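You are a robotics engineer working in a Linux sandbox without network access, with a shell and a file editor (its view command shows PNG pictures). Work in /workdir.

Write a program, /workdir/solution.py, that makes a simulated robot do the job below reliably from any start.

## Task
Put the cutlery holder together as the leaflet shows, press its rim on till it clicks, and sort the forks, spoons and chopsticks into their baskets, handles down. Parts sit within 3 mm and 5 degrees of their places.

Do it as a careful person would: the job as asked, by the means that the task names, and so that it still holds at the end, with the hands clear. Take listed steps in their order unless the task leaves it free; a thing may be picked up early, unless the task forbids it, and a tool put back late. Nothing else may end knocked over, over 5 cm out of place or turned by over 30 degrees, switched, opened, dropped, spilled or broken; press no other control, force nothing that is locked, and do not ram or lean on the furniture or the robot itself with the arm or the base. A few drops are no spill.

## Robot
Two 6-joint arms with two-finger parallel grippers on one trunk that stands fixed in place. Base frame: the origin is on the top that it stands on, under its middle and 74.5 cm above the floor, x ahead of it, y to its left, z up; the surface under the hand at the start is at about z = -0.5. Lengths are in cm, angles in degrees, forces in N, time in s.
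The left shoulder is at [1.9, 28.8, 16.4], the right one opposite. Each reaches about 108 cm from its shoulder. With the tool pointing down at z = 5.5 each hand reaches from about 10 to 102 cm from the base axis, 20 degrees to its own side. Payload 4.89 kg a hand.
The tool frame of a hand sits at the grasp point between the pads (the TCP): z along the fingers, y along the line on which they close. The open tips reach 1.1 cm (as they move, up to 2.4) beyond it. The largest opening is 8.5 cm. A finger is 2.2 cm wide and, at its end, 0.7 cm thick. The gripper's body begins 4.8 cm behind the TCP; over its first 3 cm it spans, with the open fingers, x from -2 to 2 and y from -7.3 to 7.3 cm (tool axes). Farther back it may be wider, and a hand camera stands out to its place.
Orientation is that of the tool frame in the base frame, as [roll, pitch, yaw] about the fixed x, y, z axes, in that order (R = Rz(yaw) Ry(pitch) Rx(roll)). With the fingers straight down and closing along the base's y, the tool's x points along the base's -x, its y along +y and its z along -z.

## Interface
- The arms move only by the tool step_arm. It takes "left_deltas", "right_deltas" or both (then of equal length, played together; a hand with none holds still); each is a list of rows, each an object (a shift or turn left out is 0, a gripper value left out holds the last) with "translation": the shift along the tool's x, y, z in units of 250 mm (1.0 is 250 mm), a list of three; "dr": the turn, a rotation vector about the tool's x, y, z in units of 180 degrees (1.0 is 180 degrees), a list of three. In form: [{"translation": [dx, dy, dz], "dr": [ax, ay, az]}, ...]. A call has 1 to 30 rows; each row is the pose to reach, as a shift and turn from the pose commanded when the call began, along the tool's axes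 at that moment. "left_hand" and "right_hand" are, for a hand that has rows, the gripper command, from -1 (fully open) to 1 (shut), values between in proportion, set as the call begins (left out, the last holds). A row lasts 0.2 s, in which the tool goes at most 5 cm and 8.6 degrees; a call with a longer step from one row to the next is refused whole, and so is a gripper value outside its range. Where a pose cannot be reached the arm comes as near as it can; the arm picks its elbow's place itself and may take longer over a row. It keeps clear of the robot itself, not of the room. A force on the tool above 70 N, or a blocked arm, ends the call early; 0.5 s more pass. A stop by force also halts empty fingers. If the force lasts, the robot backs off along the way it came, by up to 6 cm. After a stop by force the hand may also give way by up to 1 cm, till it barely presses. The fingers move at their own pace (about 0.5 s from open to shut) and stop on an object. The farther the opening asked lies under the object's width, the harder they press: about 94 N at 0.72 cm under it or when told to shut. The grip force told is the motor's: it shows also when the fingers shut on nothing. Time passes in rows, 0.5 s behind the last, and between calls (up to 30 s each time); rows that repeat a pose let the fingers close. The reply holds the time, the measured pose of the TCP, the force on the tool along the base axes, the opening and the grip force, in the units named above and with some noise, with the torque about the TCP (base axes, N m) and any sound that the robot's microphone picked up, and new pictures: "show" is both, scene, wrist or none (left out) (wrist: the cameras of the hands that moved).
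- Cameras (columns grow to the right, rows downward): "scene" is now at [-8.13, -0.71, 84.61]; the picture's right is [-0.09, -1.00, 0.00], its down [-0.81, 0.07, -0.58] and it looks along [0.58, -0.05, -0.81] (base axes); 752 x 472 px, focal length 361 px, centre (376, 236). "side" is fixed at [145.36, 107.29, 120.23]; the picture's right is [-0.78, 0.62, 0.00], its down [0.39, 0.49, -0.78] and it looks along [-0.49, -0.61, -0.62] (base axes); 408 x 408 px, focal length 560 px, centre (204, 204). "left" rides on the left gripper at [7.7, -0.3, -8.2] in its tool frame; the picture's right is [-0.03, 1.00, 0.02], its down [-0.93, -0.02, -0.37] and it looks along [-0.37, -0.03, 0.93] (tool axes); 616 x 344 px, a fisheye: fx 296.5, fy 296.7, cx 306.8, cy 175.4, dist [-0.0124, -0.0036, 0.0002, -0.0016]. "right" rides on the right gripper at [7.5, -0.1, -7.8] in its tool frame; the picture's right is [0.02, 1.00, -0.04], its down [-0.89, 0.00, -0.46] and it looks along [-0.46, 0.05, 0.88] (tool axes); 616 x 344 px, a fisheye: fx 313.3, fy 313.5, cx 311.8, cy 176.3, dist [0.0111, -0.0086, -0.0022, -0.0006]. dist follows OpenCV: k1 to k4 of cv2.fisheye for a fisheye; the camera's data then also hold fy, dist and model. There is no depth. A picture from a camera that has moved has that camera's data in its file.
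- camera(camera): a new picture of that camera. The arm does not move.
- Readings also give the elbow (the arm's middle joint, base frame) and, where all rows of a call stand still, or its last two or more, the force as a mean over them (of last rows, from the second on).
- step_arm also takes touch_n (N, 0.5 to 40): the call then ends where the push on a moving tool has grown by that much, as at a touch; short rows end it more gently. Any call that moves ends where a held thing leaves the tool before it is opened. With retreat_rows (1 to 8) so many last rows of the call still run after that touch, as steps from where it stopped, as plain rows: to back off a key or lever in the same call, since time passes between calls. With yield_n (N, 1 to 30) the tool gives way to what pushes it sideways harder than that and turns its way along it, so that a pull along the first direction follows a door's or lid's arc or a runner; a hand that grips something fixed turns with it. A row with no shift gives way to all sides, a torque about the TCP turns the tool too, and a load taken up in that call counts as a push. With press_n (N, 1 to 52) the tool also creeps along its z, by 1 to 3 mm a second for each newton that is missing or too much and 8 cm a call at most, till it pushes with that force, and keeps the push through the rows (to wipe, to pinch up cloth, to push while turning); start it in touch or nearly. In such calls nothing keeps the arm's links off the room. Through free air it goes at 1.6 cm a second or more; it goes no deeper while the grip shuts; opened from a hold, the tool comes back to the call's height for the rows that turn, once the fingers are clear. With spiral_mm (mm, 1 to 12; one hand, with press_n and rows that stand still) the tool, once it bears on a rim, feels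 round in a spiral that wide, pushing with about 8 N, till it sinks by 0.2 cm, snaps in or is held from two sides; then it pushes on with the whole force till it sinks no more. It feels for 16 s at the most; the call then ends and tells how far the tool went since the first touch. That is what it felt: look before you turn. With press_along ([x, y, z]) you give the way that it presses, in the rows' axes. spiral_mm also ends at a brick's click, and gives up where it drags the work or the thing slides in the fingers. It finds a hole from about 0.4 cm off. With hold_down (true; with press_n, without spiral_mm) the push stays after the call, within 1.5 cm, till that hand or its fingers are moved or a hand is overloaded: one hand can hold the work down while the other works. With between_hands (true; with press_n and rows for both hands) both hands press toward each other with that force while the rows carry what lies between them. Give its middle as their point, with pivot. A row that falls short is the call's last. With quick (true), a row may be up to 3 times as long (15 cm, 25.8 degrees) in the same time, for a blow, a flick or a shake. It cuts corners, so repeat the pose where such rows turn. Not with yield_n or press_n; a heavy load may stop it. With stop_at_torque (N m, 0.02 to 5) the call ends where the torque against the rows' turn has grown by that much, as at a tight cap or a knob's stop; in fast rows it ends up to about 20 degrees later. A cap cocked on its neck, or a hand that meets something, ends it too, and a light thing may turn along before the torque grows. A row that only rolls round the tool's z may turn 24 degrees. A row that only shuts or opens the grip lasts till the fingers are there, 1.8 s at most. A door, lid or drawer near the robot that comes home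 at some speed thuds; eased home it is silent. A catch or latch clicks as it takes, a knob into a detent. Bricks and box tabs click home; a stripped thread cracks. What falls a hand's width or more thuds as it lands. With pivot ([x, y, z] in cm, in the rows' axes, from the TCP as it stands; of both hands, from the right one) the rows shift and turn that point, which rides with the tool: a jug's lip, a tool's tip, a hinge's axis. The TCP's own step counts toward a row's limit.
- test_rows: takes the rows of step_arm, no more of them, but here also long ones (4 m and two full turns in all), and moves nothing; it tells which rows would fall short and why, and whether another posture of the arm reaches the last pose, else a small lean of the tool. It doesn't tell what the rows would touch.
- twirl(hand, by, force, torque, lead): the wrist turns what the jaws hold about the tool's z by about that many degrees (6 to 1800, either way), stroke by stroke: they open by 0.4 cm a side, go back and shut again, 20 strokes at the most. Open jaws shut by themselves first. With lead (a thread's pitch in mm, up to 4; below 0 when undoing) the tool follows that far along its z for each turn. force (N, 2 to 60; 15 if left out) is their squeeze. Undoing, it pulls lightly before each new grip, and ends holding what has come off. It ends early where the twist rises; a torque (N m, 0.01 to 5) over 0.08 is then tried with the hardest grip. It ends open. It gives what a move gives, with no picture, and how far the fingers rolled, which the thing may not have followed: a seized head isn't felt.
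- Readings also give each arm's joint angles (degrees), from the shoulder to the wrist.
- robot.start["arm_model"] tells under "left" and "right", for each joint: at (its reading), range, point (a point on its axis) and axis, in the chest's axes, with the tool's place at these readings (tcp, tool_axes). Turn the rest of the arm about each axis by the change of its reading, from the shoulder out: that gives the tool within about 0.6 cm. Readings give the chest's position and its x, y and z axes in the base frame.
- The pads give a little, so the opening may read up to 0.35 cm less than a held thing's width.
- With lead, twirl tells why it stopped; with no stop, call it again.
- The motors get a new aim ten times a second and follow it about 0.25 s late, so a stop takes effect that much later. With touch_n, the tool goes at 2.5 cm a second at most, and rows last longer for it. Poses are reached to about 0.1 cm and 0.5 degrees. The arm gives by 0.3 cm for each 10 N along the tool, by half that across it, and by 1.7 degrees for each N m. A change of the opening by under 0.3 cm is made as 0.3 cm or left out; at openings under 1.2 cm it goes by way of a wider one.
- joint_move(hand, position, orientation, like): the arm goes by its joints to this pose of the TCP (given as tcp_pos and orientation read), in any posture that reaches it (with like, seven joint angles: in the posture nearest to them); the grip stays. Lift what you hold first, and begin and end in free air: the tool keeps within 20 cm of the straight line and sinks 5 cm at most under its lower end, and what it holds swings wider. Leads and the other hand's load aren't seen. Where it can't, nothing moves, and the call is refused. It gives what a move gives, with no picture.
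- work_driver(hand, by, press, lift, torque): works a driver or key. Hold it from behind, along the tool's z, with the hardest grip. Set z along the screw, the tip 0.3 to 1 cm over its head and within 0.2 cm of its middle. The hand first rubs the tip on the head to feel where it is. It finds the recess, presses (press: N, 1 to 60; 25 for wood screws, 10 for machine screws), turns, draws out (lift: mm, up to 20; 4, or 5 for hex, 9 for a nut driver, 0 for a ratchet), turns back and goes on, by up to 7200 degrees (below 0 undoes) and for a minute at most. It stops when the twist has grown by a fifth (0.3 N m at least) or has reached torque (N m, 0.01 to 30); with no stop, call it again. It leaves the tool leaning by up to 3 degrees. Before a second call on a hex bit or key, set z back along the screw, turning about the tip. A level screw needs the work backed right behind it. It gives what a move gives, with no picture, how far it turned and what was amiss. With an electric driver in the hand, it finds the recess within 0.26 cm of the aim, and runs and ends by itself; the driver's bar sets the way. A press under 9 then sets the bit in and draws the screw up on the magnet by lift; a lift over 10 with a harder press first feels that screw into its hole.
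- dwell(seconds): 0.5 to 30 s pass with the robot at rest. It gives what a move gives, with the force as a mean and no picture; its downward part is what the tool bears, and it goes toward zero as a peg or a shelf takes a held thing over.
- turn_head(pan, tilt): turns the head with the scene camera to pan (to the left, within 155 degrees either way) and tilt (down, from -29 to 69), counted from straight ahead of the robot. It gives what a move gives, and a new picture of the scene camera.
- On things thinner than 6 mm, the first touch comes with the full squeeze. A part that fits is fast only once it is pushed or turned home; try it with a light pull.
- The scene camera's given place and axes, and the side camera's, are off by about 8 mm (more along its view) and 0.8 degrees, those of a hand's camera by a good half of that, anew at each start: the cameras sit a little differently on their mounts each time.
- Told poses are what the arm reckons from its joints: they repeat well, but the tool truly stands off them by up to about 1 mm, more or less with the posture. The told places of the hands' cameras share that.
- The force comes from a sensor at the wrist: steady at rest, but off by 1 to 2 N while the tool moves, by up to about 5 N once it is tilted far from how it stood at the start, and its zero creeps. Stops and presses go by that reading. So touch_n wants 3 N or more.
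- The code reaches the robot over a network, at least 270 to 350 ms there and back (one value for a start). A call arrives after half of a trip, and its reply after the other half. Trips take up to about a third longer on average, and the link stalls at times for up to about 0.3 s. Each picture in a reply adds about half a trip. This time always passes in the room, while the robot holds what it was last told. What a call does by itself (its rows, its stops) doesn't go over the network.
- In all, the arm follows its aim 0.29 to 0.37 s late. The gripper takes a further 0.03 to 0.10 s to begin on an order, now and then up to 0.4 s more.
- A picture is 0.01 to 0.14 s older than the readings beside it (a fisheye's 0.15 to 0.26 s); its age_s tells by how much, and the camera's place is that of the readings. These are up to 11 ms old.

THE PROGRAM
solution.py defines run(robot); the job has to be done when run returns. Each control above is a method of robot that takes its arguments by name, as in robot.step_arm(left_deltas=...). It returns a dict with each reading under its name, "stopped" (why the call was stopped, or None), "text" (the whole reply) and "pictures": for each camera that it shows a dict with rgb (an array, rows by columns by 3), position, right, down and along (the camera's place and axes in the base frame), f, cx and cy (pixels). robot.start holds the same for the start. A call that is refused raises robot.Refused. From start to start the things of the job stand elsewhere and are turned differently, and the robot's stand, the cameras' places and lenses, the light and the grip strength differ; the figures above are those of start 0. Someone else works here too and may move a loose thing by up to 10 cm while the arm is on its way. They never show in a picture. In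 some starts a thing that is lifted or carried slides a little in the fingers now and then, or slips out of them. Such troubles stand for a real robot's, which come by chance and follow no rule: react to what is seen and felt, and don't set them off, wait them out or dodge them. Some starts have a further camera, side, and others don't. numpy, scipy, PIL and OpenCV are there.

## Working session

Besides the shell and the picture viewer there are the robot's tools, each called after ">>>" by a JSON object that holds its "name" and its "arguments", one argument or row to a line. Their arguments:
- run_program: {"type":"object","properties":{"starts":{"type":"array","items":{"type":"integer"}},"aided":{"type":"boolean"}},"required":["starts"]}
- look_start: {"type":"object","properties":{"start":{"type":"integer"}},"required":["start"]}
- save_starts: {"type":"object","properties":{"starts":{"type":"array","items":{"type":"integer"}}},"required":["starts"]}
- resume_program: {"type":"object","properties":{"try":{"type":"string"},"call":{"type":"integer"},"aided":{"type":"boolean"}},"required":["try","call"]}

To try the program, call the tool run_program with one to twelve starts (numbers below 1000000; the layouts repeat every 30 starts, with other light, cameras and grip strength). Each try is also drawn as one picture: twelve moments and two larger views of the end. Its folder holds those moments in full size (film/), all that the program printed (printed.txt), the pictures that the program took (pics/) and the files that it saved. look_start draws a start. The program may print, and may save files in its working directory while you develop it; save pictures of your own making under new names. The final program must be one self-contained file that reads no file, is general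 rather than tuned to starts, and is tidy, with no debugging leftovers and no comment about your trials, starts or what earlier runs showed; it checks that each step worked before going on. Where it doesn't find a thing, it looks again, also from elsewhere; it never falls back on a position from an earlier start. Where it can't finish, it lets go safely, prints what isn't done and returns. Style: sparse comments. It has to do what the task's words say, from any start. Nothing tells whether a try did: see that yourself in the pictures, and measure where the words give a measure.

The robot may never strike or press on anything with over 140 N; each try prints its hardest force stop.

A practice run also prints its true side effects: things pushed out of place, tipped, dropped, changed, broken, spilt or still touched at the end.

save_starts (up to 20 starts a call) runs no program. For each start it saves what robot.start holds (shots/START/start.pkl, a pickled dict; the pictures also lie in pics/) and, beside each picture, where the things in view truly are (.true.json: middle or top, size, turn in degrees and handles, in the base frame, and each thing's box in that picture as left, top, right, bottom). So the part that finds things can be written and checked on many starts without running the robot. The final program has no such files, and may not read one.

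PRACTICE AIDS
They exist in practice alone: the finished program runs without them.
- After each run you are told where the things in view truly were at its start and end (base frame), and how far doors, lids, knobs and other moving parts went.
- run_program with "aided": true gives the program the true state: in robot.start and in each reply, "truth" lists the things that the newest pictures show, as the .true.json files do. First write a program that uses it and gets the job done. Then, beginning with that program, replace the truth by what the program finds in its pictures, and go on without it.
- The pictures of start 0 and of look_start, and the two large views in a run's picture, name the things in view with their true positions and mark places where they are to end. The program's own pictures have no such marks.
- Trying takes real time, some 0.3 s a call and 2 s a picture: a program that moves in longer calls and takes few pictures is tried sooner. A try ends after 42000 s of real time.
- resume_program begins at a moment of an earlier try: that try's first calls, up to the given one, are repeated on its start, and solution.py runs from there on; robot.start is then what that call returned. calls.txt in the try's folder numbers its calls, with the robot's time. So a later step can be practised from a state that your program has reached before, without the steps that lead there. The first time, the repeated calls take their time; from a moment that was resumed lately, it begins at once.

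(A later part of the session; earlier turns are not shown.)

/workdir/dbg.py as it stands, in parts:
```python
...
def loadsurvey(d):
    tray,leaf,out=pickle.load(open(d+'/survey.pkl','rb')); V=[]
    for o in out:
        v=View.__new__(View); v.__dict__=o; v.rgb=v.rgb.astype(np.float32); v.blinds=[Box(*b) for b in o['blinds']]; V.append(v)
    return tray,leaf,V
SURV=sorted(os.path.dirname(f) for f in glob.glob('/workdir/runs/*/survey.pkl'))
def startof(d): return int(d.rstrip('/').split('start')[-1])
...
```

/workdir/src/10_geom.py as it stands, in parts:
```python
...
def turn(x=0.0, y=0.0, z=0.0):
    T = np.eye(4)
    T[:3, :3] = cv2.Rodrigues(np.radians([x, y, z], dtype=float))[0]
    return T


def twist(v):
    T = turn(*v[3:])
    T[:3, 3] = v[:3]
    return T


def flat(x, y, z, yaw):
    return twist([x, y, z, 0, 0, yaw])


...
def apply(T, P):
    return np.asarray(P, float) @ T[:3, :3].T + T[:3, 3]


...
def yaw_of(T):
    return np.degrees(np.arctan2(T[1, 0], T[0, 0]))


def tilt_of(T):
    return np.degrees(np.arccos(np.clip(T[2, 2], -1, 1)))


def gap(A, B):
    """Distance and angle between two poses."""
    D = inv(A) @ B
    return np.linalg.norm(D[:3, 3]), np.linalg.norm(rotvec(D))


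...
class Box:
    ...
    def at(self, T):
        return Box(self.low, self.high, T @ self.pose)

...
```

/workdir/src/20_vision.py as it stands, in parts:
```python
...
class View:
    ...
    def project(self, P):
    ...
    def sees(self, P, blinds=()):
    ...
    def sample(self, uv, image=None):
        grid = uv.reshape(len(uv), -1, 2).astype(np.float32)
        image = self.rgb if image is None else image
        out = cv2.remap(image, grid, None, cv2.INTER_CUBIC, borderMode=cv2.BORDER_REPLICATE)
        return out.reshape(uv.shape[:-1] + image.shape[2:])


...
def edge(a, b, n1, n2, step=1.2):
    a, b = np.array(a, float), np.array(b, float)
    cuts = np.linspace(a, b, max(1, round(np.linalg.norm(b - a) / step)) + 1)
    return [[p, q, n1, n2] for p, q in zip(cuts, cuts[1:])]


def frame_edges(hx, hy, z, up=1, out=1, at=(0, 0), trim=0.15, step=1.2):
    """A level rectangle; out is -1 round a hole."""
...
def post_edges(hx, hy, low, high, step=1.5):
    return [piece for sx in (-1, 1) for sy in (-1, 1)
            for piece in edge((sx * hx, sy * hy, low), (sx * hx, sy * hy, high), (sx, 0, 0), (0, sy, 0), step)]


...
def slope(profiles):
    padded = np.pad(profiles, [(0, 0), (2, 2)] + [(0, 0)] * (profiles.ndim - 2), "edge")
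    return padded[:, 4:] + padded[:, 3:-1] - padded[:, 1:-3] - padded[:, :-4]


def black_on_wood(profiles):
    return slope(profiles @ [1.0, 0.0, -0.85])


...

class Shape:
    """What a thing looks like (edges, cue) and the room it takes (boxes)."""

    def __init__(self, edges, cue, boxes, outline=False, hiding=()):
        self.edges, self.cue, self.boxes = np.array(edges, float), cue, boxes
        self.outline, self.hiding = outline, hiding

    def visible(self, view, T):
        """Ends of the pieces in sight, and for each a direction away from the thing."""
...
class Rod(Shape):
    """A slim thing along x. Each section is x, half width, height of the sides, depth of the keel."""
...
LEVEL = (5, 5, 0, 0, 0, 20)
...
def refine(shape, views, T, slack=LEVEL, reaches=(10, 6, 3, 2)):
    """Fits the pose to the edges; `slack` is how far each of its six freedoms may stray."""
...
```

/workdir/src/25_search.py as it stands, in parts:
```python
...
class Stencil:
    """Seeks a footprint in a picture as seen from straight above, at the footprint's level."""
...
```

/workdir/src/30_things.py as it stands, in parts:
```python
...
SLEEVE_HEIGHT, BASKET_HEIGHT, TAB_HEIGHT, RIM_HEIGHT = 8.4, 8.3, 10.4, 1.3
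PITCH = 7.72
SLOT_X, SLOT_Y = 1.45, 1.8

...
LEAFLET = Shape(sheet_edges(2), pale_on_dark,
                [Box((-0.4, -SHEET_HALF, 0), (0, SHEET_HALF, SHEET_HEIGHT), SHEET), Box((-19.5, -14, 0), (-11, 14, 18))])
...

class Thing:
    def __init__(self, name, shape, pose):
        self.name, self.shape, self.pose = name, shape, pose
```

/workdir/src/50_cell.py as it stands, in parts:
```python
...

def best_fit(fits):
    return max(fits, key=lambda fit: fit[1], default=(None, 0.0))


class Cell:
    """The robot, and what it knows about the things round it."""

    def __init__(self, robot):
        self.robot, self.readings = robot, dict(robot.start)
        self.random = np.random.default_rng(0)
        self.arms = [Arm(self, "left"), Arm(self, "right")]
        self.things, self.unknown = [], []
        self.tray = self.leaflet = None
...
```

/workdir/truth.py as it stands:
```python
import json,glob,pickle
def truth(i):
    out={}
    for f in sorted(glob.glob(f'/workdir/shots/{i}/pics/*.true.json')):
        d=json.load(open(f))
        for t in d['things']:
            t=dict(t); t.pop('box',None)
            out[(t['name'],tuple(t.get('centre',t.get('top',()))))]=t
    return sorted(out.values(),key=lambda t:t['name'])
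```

View /workdir/v/a.png

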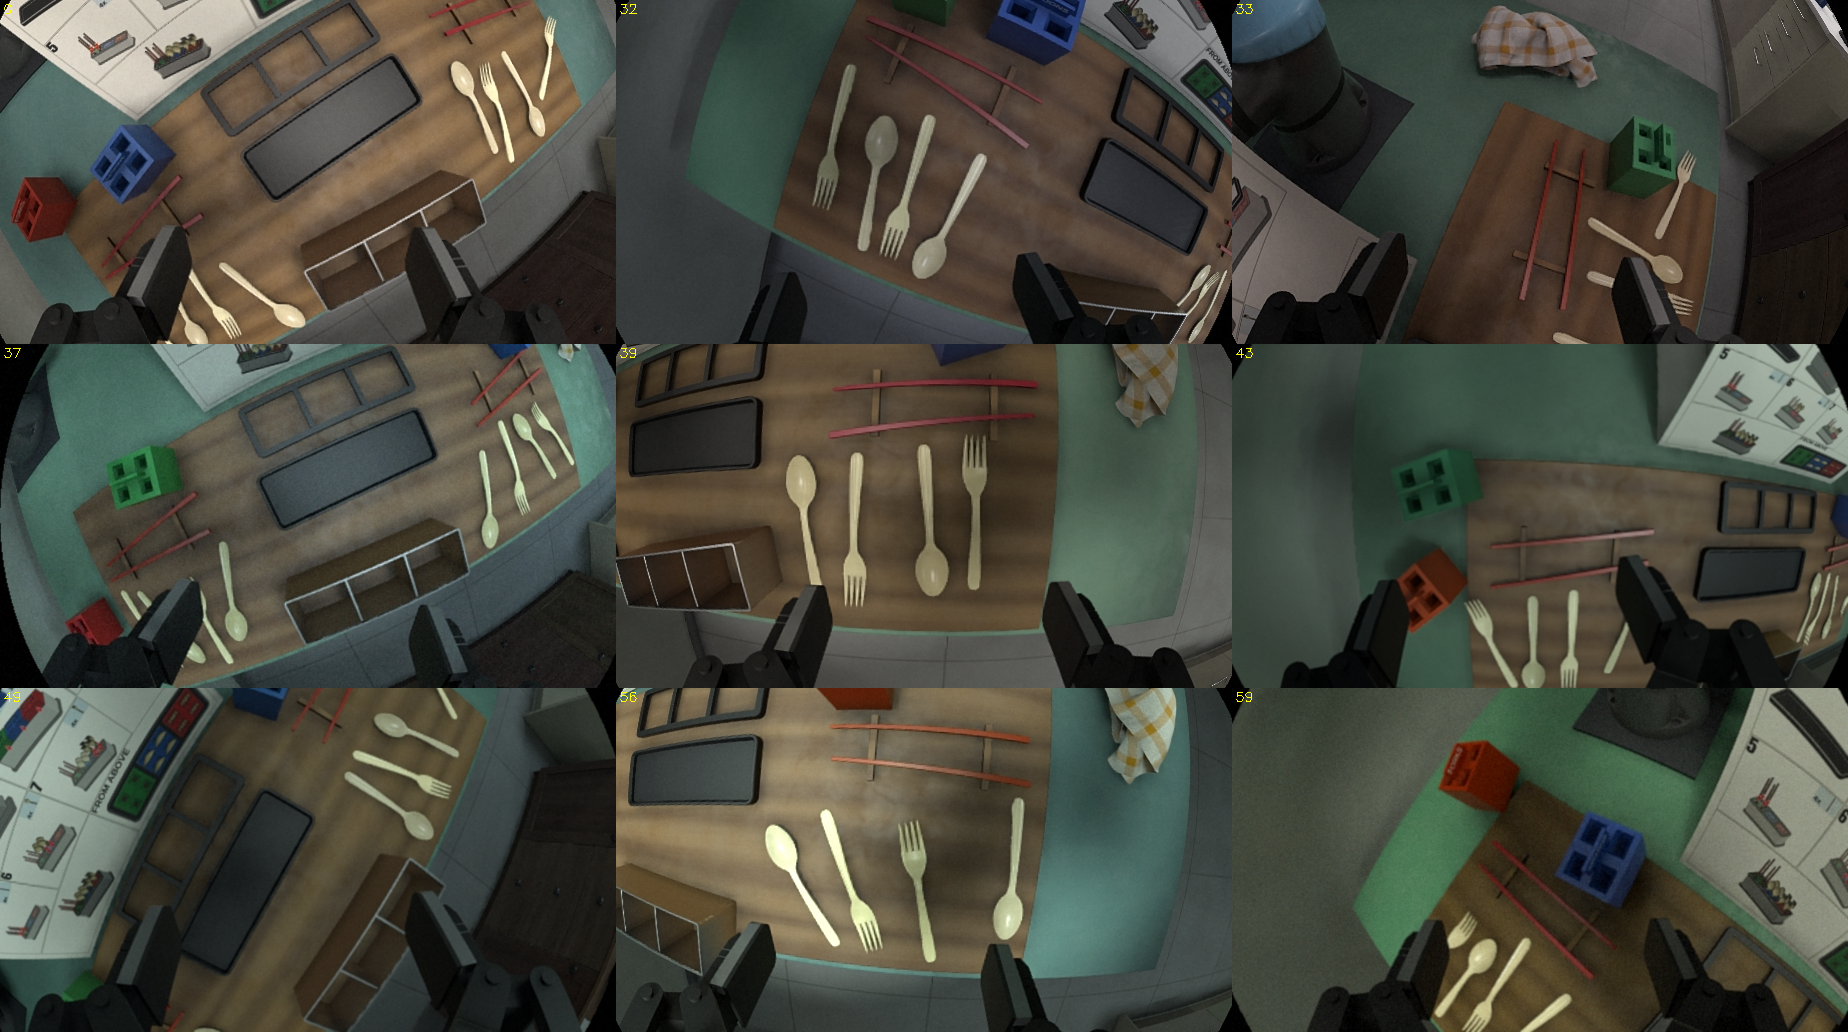

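```bash
cd /workdir && cat > tt.py <<'E'
from dbg import *
X=[]
for d in SURV:
    tray,leaf,V=loadsurvey(d); row=[]
    for t in truth(startof(d)%30):
        if t['name']!='red chopstick': continue
        T=flat(*t['centre'],t['yaw'])
        for v in V:
            x=np.arange(-9,9.1,1.); P=apply(T,np.stack(np.broadcast_arrays(x[:,None],np.array([0,-.9,.9])[None],0.),-1))
            if v.sees(P).all() and np.linalg.norm(v.eye-T[:3,3])<48:
                c=np.log(v.sample(v.project(P)).clip(0)+4); dlt=c[:,0]-c[:,1:].mean(1); X+=[(dlt,c[:,1]-c[:,2])]; row.append(dlt)
    row=np.vstack(row); print(startof(d),np.median(row,0),np.percentile(row@[1,-1,0],[5,25,50]),np.percentile(row@[1.3,-1,0],[5,25,50]),np.percentile(row@[1.2,-1.3,.3],[5,25,50]))
D=np.vstack([x[0] for x in X]); N=np.vstack([x[1] for x in X]); N=N[abs(N).max(1)<.5]
for k in (0,.3,1): w=np.linalg.solve(np.cov(N.T)+k*np.cov(D.T),D.mean(0)); print(w/w[0])
E
python tt.py
```

```text
0 [ 0.32 -0.12  0.18] [0.15 0.3  0.43] [0.29 0.41 0.53] [0.29 0.44 0.58]
32 [ 0.36 -0.02  0.19] [0.11 0.25 0.35] [0.24 0.35 0.45] [0.24 0.38 0.48]
33 [ 0.44 -0.12 -0.03] [0.19 0.38 0.54] [0.36 0.52 0.67] [0.36 0.51 0.65]
37 [ 0.44 -0.17 -0.07] [0.28 0.46 0.57] [0.44 0.59 0.69] [0.44 0.57 0.67]
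39 [ 0.42 -0.16  0.14] [0.26 0.37 0.47] [0.35 0.47 0.56] [0.38 0.51 0.59]
43 [ 0.43 -0.04  0.08] [0.19 0.34 0.46] [0.35 0.48 0.58] [0.34 0.47 0.57]
49 [ 0.47 -0.1   0.06] [0.21 0.41 0.52] [0.36 0.51 0.65] [0.36 0.51 0.63]
56 [ 0.42  0.05 -0.02] [0.06 0.21 0.39] [0.22 0.36 0.5 ] [0.19 0.32 0.44]
59 [ 0.59 -0.    0.33] [0.21 0.4  0.59] [0.37 0.54 0.75] [0.4  0.57 0.79]
[ 1.   -1.33  0.39]
[ 1.   -1.19  0.46]
[ 1.   -0.94  0.34]
```

```bash
cd /workdir && python - <<'E'
s=open('src/20_vision.py').read()
a=s.index('def black_on_wood'); b=s.index('class Shape')
s=s[:a]+'''def tone(rgb):
    return np.log(rgb.clip(0) + 12)


def redness(rgb):
    return tone(rgb) @ [1.7, -1.7, 0.5]


def paleness(rgb):
    return tone(rgb) @ [0.3, 0.45, 0.25]


def steeliness(rgb):
    return tone(rgb) @ [-0.3, 0.5, 0.8]


def black_on_wood(profiles):
    return slope(profiles @ [1.0, 0.0, -0.85])


def any_step(profiles):
    return 35 * np.linalg.norm(slope(tone(profiles)), axis=-1)


def pale_on_dark(profiles):
    return -slope(profiles @ [0.3, 0.45, 0.25]) * 40 / (profiles.mean((1, 2)) + 10)[:, None]


def red_on_plain(profiles):
    return -30 * slope(redness(profiles))


def bright_line(profiles):
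    f = np.pad(profiles @ [-0.3, 0.5, 0.8], [(0, 0), (7, 7)], "edge")
    middle = (f[:, 5:-9] + f[:, 7:-7] + f[:, 9:-5]) / 3
    return middle - 0.75 * np.maximum(f[:, :-14], f[:, 14:]) - 0.25 * np.minimum(f[:, :-14], f[:, 14:])


'''+s[b:]
open('src/20_vision.py','w').write(s)
s=open('src/30_things.py').read()
a=s.index('class Thing')
s=s[:a]+'''def rim_edges():
    pieces = frame_edges(3.81, 12.1, RIM_HEIGHT, trim=1) + frame_edges(3.81, 12.1, 0, -1, trim=1)
    for y in (-PITCH, 0, PITCH):
        pieces += frame_edges(2.875, 3.45, RIM_HEIGHT, 1, -1, (0, y), 0.5) + frame_edges(2.875, 3.45, 0.8, -1, -1, (0, y), 0.5)
    return pieces


def sleeve_edges():
    pieces = frame_edges(3.27, 11.63, SLEEVE_HEIGHT, trim=0.5)
    for y in (-PITCH / 2, PITCH / 2):
        pieces += edge((-2.8, y, SLEEVE_HEIGHT - 0.3), (2.8, y, SLEEVE_HEIGHT - 0.3), (0, 0, 1), (0, 1, 0))
    return pieces


def basket_shape(funnel):
    pieces = frame_edges(3, 3.6, BASKET_HEIGHT) + post_edges(3, 3.6, 0.5, BASKET_HEIGHT)
    pieces += frame_edges(0.2, 2.15, TAB_HEIGHT, trim=0.05) + post_edges(0.2, 2.15, BASKET_HEIGHT, TAB_HEIGHT)
    for slot in SLOTS:
        pieces += frame_edges(*funnel, BASKET_HEIGHT, 1, -1, slot)
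    tab = Box((-0.2, -2.15, BASKET_HEIGHT), (0.2, 2.15, TAB_HEIGHT))
    return Shape(pieces, any_step, [Box((-3, -3.6, 0), (3, 3.6, BASKET_HEIGHT)), tab], hiding=[tab])


def ladder(outer, window):
    """The footprint of a frame with three windows."""
    return lambda x, y: (abs(x) < outer[0]) & (abs(y) < outer[1]) & (
        (abs(x) > window[0]) | (np.minimum(abs(y), abs(abs(y) - PITCH)) > window[1]))


def standing_out(feature, size, most):
    """The feature as far as it stands out from its surroundings in thin strokes."""
    return lambda rgb: cv2.morphologyEx(feature(rgb), cv2.MORPH_TOPHAT, np.ones((size, size))).clip(0, most) / most


def colour_excess(rgb, channel):
    others = np.delete(rgb, channel, -1)
    return rgb[..., channel] - 0.7 * others.max(-1) - 0.45 * others.min(-1)


class Kind:
    """A sort of loose thing, and how to find it."""

    def __init__(self, name, shape, stencil, count=1):
        self.name, self.shape, self.stencil, self.count = name, shape, stencil, count

    def variants(self, guess):
        return [guess]

    def fit(self, views, pose, level, reaches=(8, 5, 3, 2)):
        return refine(self.shape, views, pose, LEVEL, reaches)

    def find(self, views, centre, half):
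        """Poses with their scores, best first."""
        found, tried = [], []
        guesses = [guess for view in views for guess in self.stencil.guesses(view, centre, half, self.count + 2)]
        for guess, score in sorted(guesses, key=lambda guess: -guess[1]):
            if score > 0.1 and not any(d < 0.8 and a < 12 for d, a in (gap(guess, T) for T in tried)):
                tried.append(guess)
                found.append(best_fit(self.fit(views, T, centre[2]) for T in self.variants(guess)))
        return sorted(found, key=lambda fit: -fit[1])


class Basket(Kind):
    def __init__(self, name, channel, funnel):
        def top(x, y):
            return (abs(x) < 3) & (abs(y) < 3.6) & ((abs(abs(x) - SLOT_X) > funnel[0]) | (abs(abs(y) - SLOT_Y) > funnel[1]))

        def tint(rgb):
            return (colour_excess(rgb, channel) / (cv2.dilate(rgb[..., channel], np.ones((9, 9))) + 10)).clip(0) * 3

        super().__init__(name, basket_shape(funnel), Stencil(top, BASKET_HEIGHT - 0.3, tint, range(-90, 90, 10)))
        self.channel = channel

    def variants(self, guess):
        leans = ((0, 0), (9, 0), (-9, 0), (0, 9), (0, -9))
        return [guess @ twist([0, 0, BASKET_HEIGHT, x, y, 0]) @ flat(0, 0, -BASKET_HEIGHT, yaw) for yaw in (0, 90) for x, y in leans]

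    def fit(self, views, pose, level, reaches=(8, 5, 3, 2)):
        pose, score = refine(self.shape, views, pose, (3, 3, 0.7, 15, 15, 20), reaches)
        spots = apply(pose, [(x, y, BASKET_HEIGHT) for x in (-2.7, -1.5, 1.5, 2.7) for y in (-3.3, 0, 3.3)])
        rgb = np.concatenate([view.sample(view.project(spots))[view.sees(spots)] for view in views])
        return pose, score * (len(rgb) > 0 and np.median(colour_excess(rgb, self.channel) / (rgb.max(-1) + 5)) > 0.12)


class Piece(Kind):
    def __init__(self, name, shape, feature, level, turn_range):
        def outline(x, y):
            return abs(y) < np.interp(x, shape.spine[:, 0], shape.half, 0, 0)

        super().__init__(name, shape, Stencil(outline, level, feature, turn_range, 0.7), 4)

    def variants(self, guess):
        return [guess, guess @ turn(z=180)]

    def fit(self, views, pose, level, reaches=(8, 5, 3, 2)):
        return refine(self.shape, views, pose, (3, 3, 0.15, 0, 1.5, 15), reaches)


RIM = Kind("rim", Shape(rim_edges(), black_on_wood, [Box((-3.81, -12.1, 0), (3.81, 12.1, RIM_HEIGHT))], outline=True),
           Stencil(ladder((3.85, 12.15), (2.85, 3.4)), 1.0, not_wood, range(-90, 90, 3)))
SLEEVE = Kind("sleeve", Shape(sleeve_edges(), bright_line, [Box((-3.4, -11.7, 0), (3.4, 11.7, SLEEVE_HEIGHT))]),
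              Stencil(ladder((3.55, 11.9), (3.0, 3.55)), SLEEVE_HEIGHT, standing_out(steeliness, 5, 0.4), range(-90, 90, 2)))
GREEN_BASKET = Basket("green basket", 1, (0.88, 0.88))
BLUE_BASKET = Basket("blue basket", 2, (0.97, 1.24))
RED_BASKET = Basket("red basket", 0, (0.97, 1.24))
CHOPSTICK = Piece("chopstick", Rod([(-10.5, 0.33, 1.05, 0), (10.5, 0.17, 1.05, 0)], None, red_on_plain),
                  standing_out(redness, 7, 0.5), 1.05, range(-90, 90, 2))
SPOON = Piece("spoon", Rod([(-7.87, 0.4, 0.33, 0), (-7.4, 0.62, 0.3, 0), (-6.2, 0.67, 0.38, 0), (-3, 0.56, 0.73, 0),
                            (0, 0.4, 1.12, 0), (2.2, 0.43, 1.09, 0), (3, 1.05, 1.05, 0.4), (4, 1.55, 1.1, 0.85),
                            (5.1, 1.7, 1.12, 1), (6.2, 1.55, 1.17, 0.85), (7.2, 1.02, 1.2, 0.45), (7.83, 0.35, 1.2, 0)],
                           0.1, pale_on_dark), standing_out(paleness, 17, 0.7), 0.9, range(-180, 180, 4))
FORK = Piece("fork", Rod([(-8.25, 0.4, 0.33, 0), (-7.7, 0.64, 0.3, 0), (-6.5, 0.67, 0.37, 0), (-3, 0.56, 0.75, 0),
                          (0, 0.41, 1.11, 0), (1.8, 0.41, 0.91, 0), (3, 1.02, 0.52, 0), (4.2, 1.28, 0.33, 0),
                          (6, 1.2, 0.37, 0), (8.19, 1.02, 1.15, 0)],
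                         0.1, pale_on_dark), standing_out(paleness, 17, 0.7), 0.6, range(-180, 180, 4))


'''+s[a:]
open('src/30_things.py','w').write(s)
s=open('src/50_cell.py').read()
a=s.index('def best_fit'); b=s.index('class Cell')
open('src/20_vision.py','a').write('\n\n'+s[a:b].rstrip()+'\n')
open('src/50_cell.py','w').write(s[:a]+s[b:])
E
cat > t6.py <<'E'
from dbg import *
K={'sleeve':SLEEVE,'green':GREEN_BASKET,'blue':BLUE_BASKET,'red fork':RED_BASKET,'red chop':CHOPSTICK,'cream spoon':SPOON,'cream fork':FORK,'rim':RIM}
for key in sys.argv[1:]:
  k=K[key]; print('==',key); t0=time.time()
  for d in SURV:
    tray,leaf,V=loadsurvey(d); tr=[t for t in truth(startof(d)%30) if key in t['name']]
    for v in V: v.blinds+=[b.at(leaf) for b in LEAFLET.boxes]
    F=k.find(V,apply(tray,(2,0,0)),(30,60)); s=''; used=set()
    cz={'sleeve':4.2,'red chop':1.05,'cream spoon':.6,'cream fork':.6}.get(key,5.2)
    for t in tr:
        m=[i for i,(T,a) in enumerate(F) if np.linalg.norm(apply(T,(0,0,cz))-t['centre'])<2]
        used|=set(m)
        if not m: s+=' MISS'; continue
        T,a=F[m[0]]; e=apply(T,(0,0,cz))-t['centre']; dy=(yaw_of(T)-t['yaw']+180)%360-180
        if k.count==1: dy=dy%180-90; s+=' %.2f %s y%.0f tilt %.1f/%s'%(a,e.round(2),dy,tilt_of(T),t.get('tilt'))
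        else: s+=' %.2f(%.1f,%.0f)'%(a,np.linalg.norm(e),dy)
    print(startof(d),s,'| false',[round(float(a),2) for i,(T,a) in enumerate(F) if i not in used][:3],len(F))
  print('%.1f s each'%((time.time()-t0)/len(SURV)))
E
python t6.py sleeve rim green blue 'red fork' 'red chop' 'cream spoon' 'cream fork'
```

```text
Traceback (most recent call last):
  File "/workdir/t6.py", line 1, in <module>
    from dbg import *
  File "/workdir/dbg.py", line 2, in <module>
    for f in sorted(glob.glob('/workdir/src/*.py')): exec(compile(open(f).read(),f,'exec'))
                                                     ~~~~^^^^^^^^^^^^^^^^^^^^^^^^^^^^^^^^^^
  File "/workdir/src/30_things.py", line 139, in <module>
    GREEN_BASKET = Basket("green basket", 1, (0.88, 0.88))
  File "/workdir/src/30_things.py", line 107, in __init__
    super().__init__(name, basket_shape(funnel), Stencil(top, BASKET_HEIGHT - 0.3, tint, range(-90, 90, 10)))
                           ~~~~~~~~~~~~^^^^^^^^
  File "/workdir/src/30_things.py", line 54, in basket_shape
    for slot in SLOTS:
                ^^^^^
NameError: name 'SLOTS' is not defined. Did you mean: 'SLOT_X'?
```

```bash
cd /workdir && sed -i 's/^SLOT_X, SLOT_Y = 1.45, 1.8$/&\nSLOTS = [(x, y) for x in (-SLOT_X, SLOT_X) for y in (-SLOT_Y, SLOT_Y)]/' src/30_things.py && python t6.py sleeve rim green blue 'red fork' 'red chop' 'cream spoon' 'cream fork'
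```

```text
Still running in the background as job /tmp/bash_jobs.1000/e938e146c8cb (pid 2672).
```

```bash
cat /tmp/bash_jobs.1000/e938e146c8cb/stdout; top -bn1 | head -12
```

```text
top - 07:43:21 up 52 min,  0 users,  load average: 1.00, 0.89, 0.51
Tasks: 83 total, 2 running, 81 sleep, 0 d-sleep, 0 stopped, 0 zombie
%Cpu(s): 50.0 us,  2.5 sy,  0.0 ni, 47.5 id,  0.0 wa,  0.0 hi,  0.0 si,  0.0 st 
MiB Mem :   3984.7 total,   3358.3 free,    464.5 used,    383.5 buff/cache     
MiB Swap:      0.0 total,      0.0 free,      0.0 used.   3520.2 avail Mem 

  PID USER      PR  NI    VIRT    RES    SHR S  %CPU  %MEM     TIME+ COMMAND
 2675 agent     20   0  631584 164484  56020 R  99.3   4.0   9:45.29 python3.13
    1 root      10 -10   65484  13472  10196 S   0.0   0.3   0:09.06 process_a+
    2 root      20   0       0      0      0 S   0.0   0.0   0:00.00 kthreadd
    3 root      20   0       0      0      0 S   0.0   0.0   0:00.00 pool_work+
    4 root       0 -20       0      0      0 I   0.0   0.0   0:00.00 kworker/R+
```

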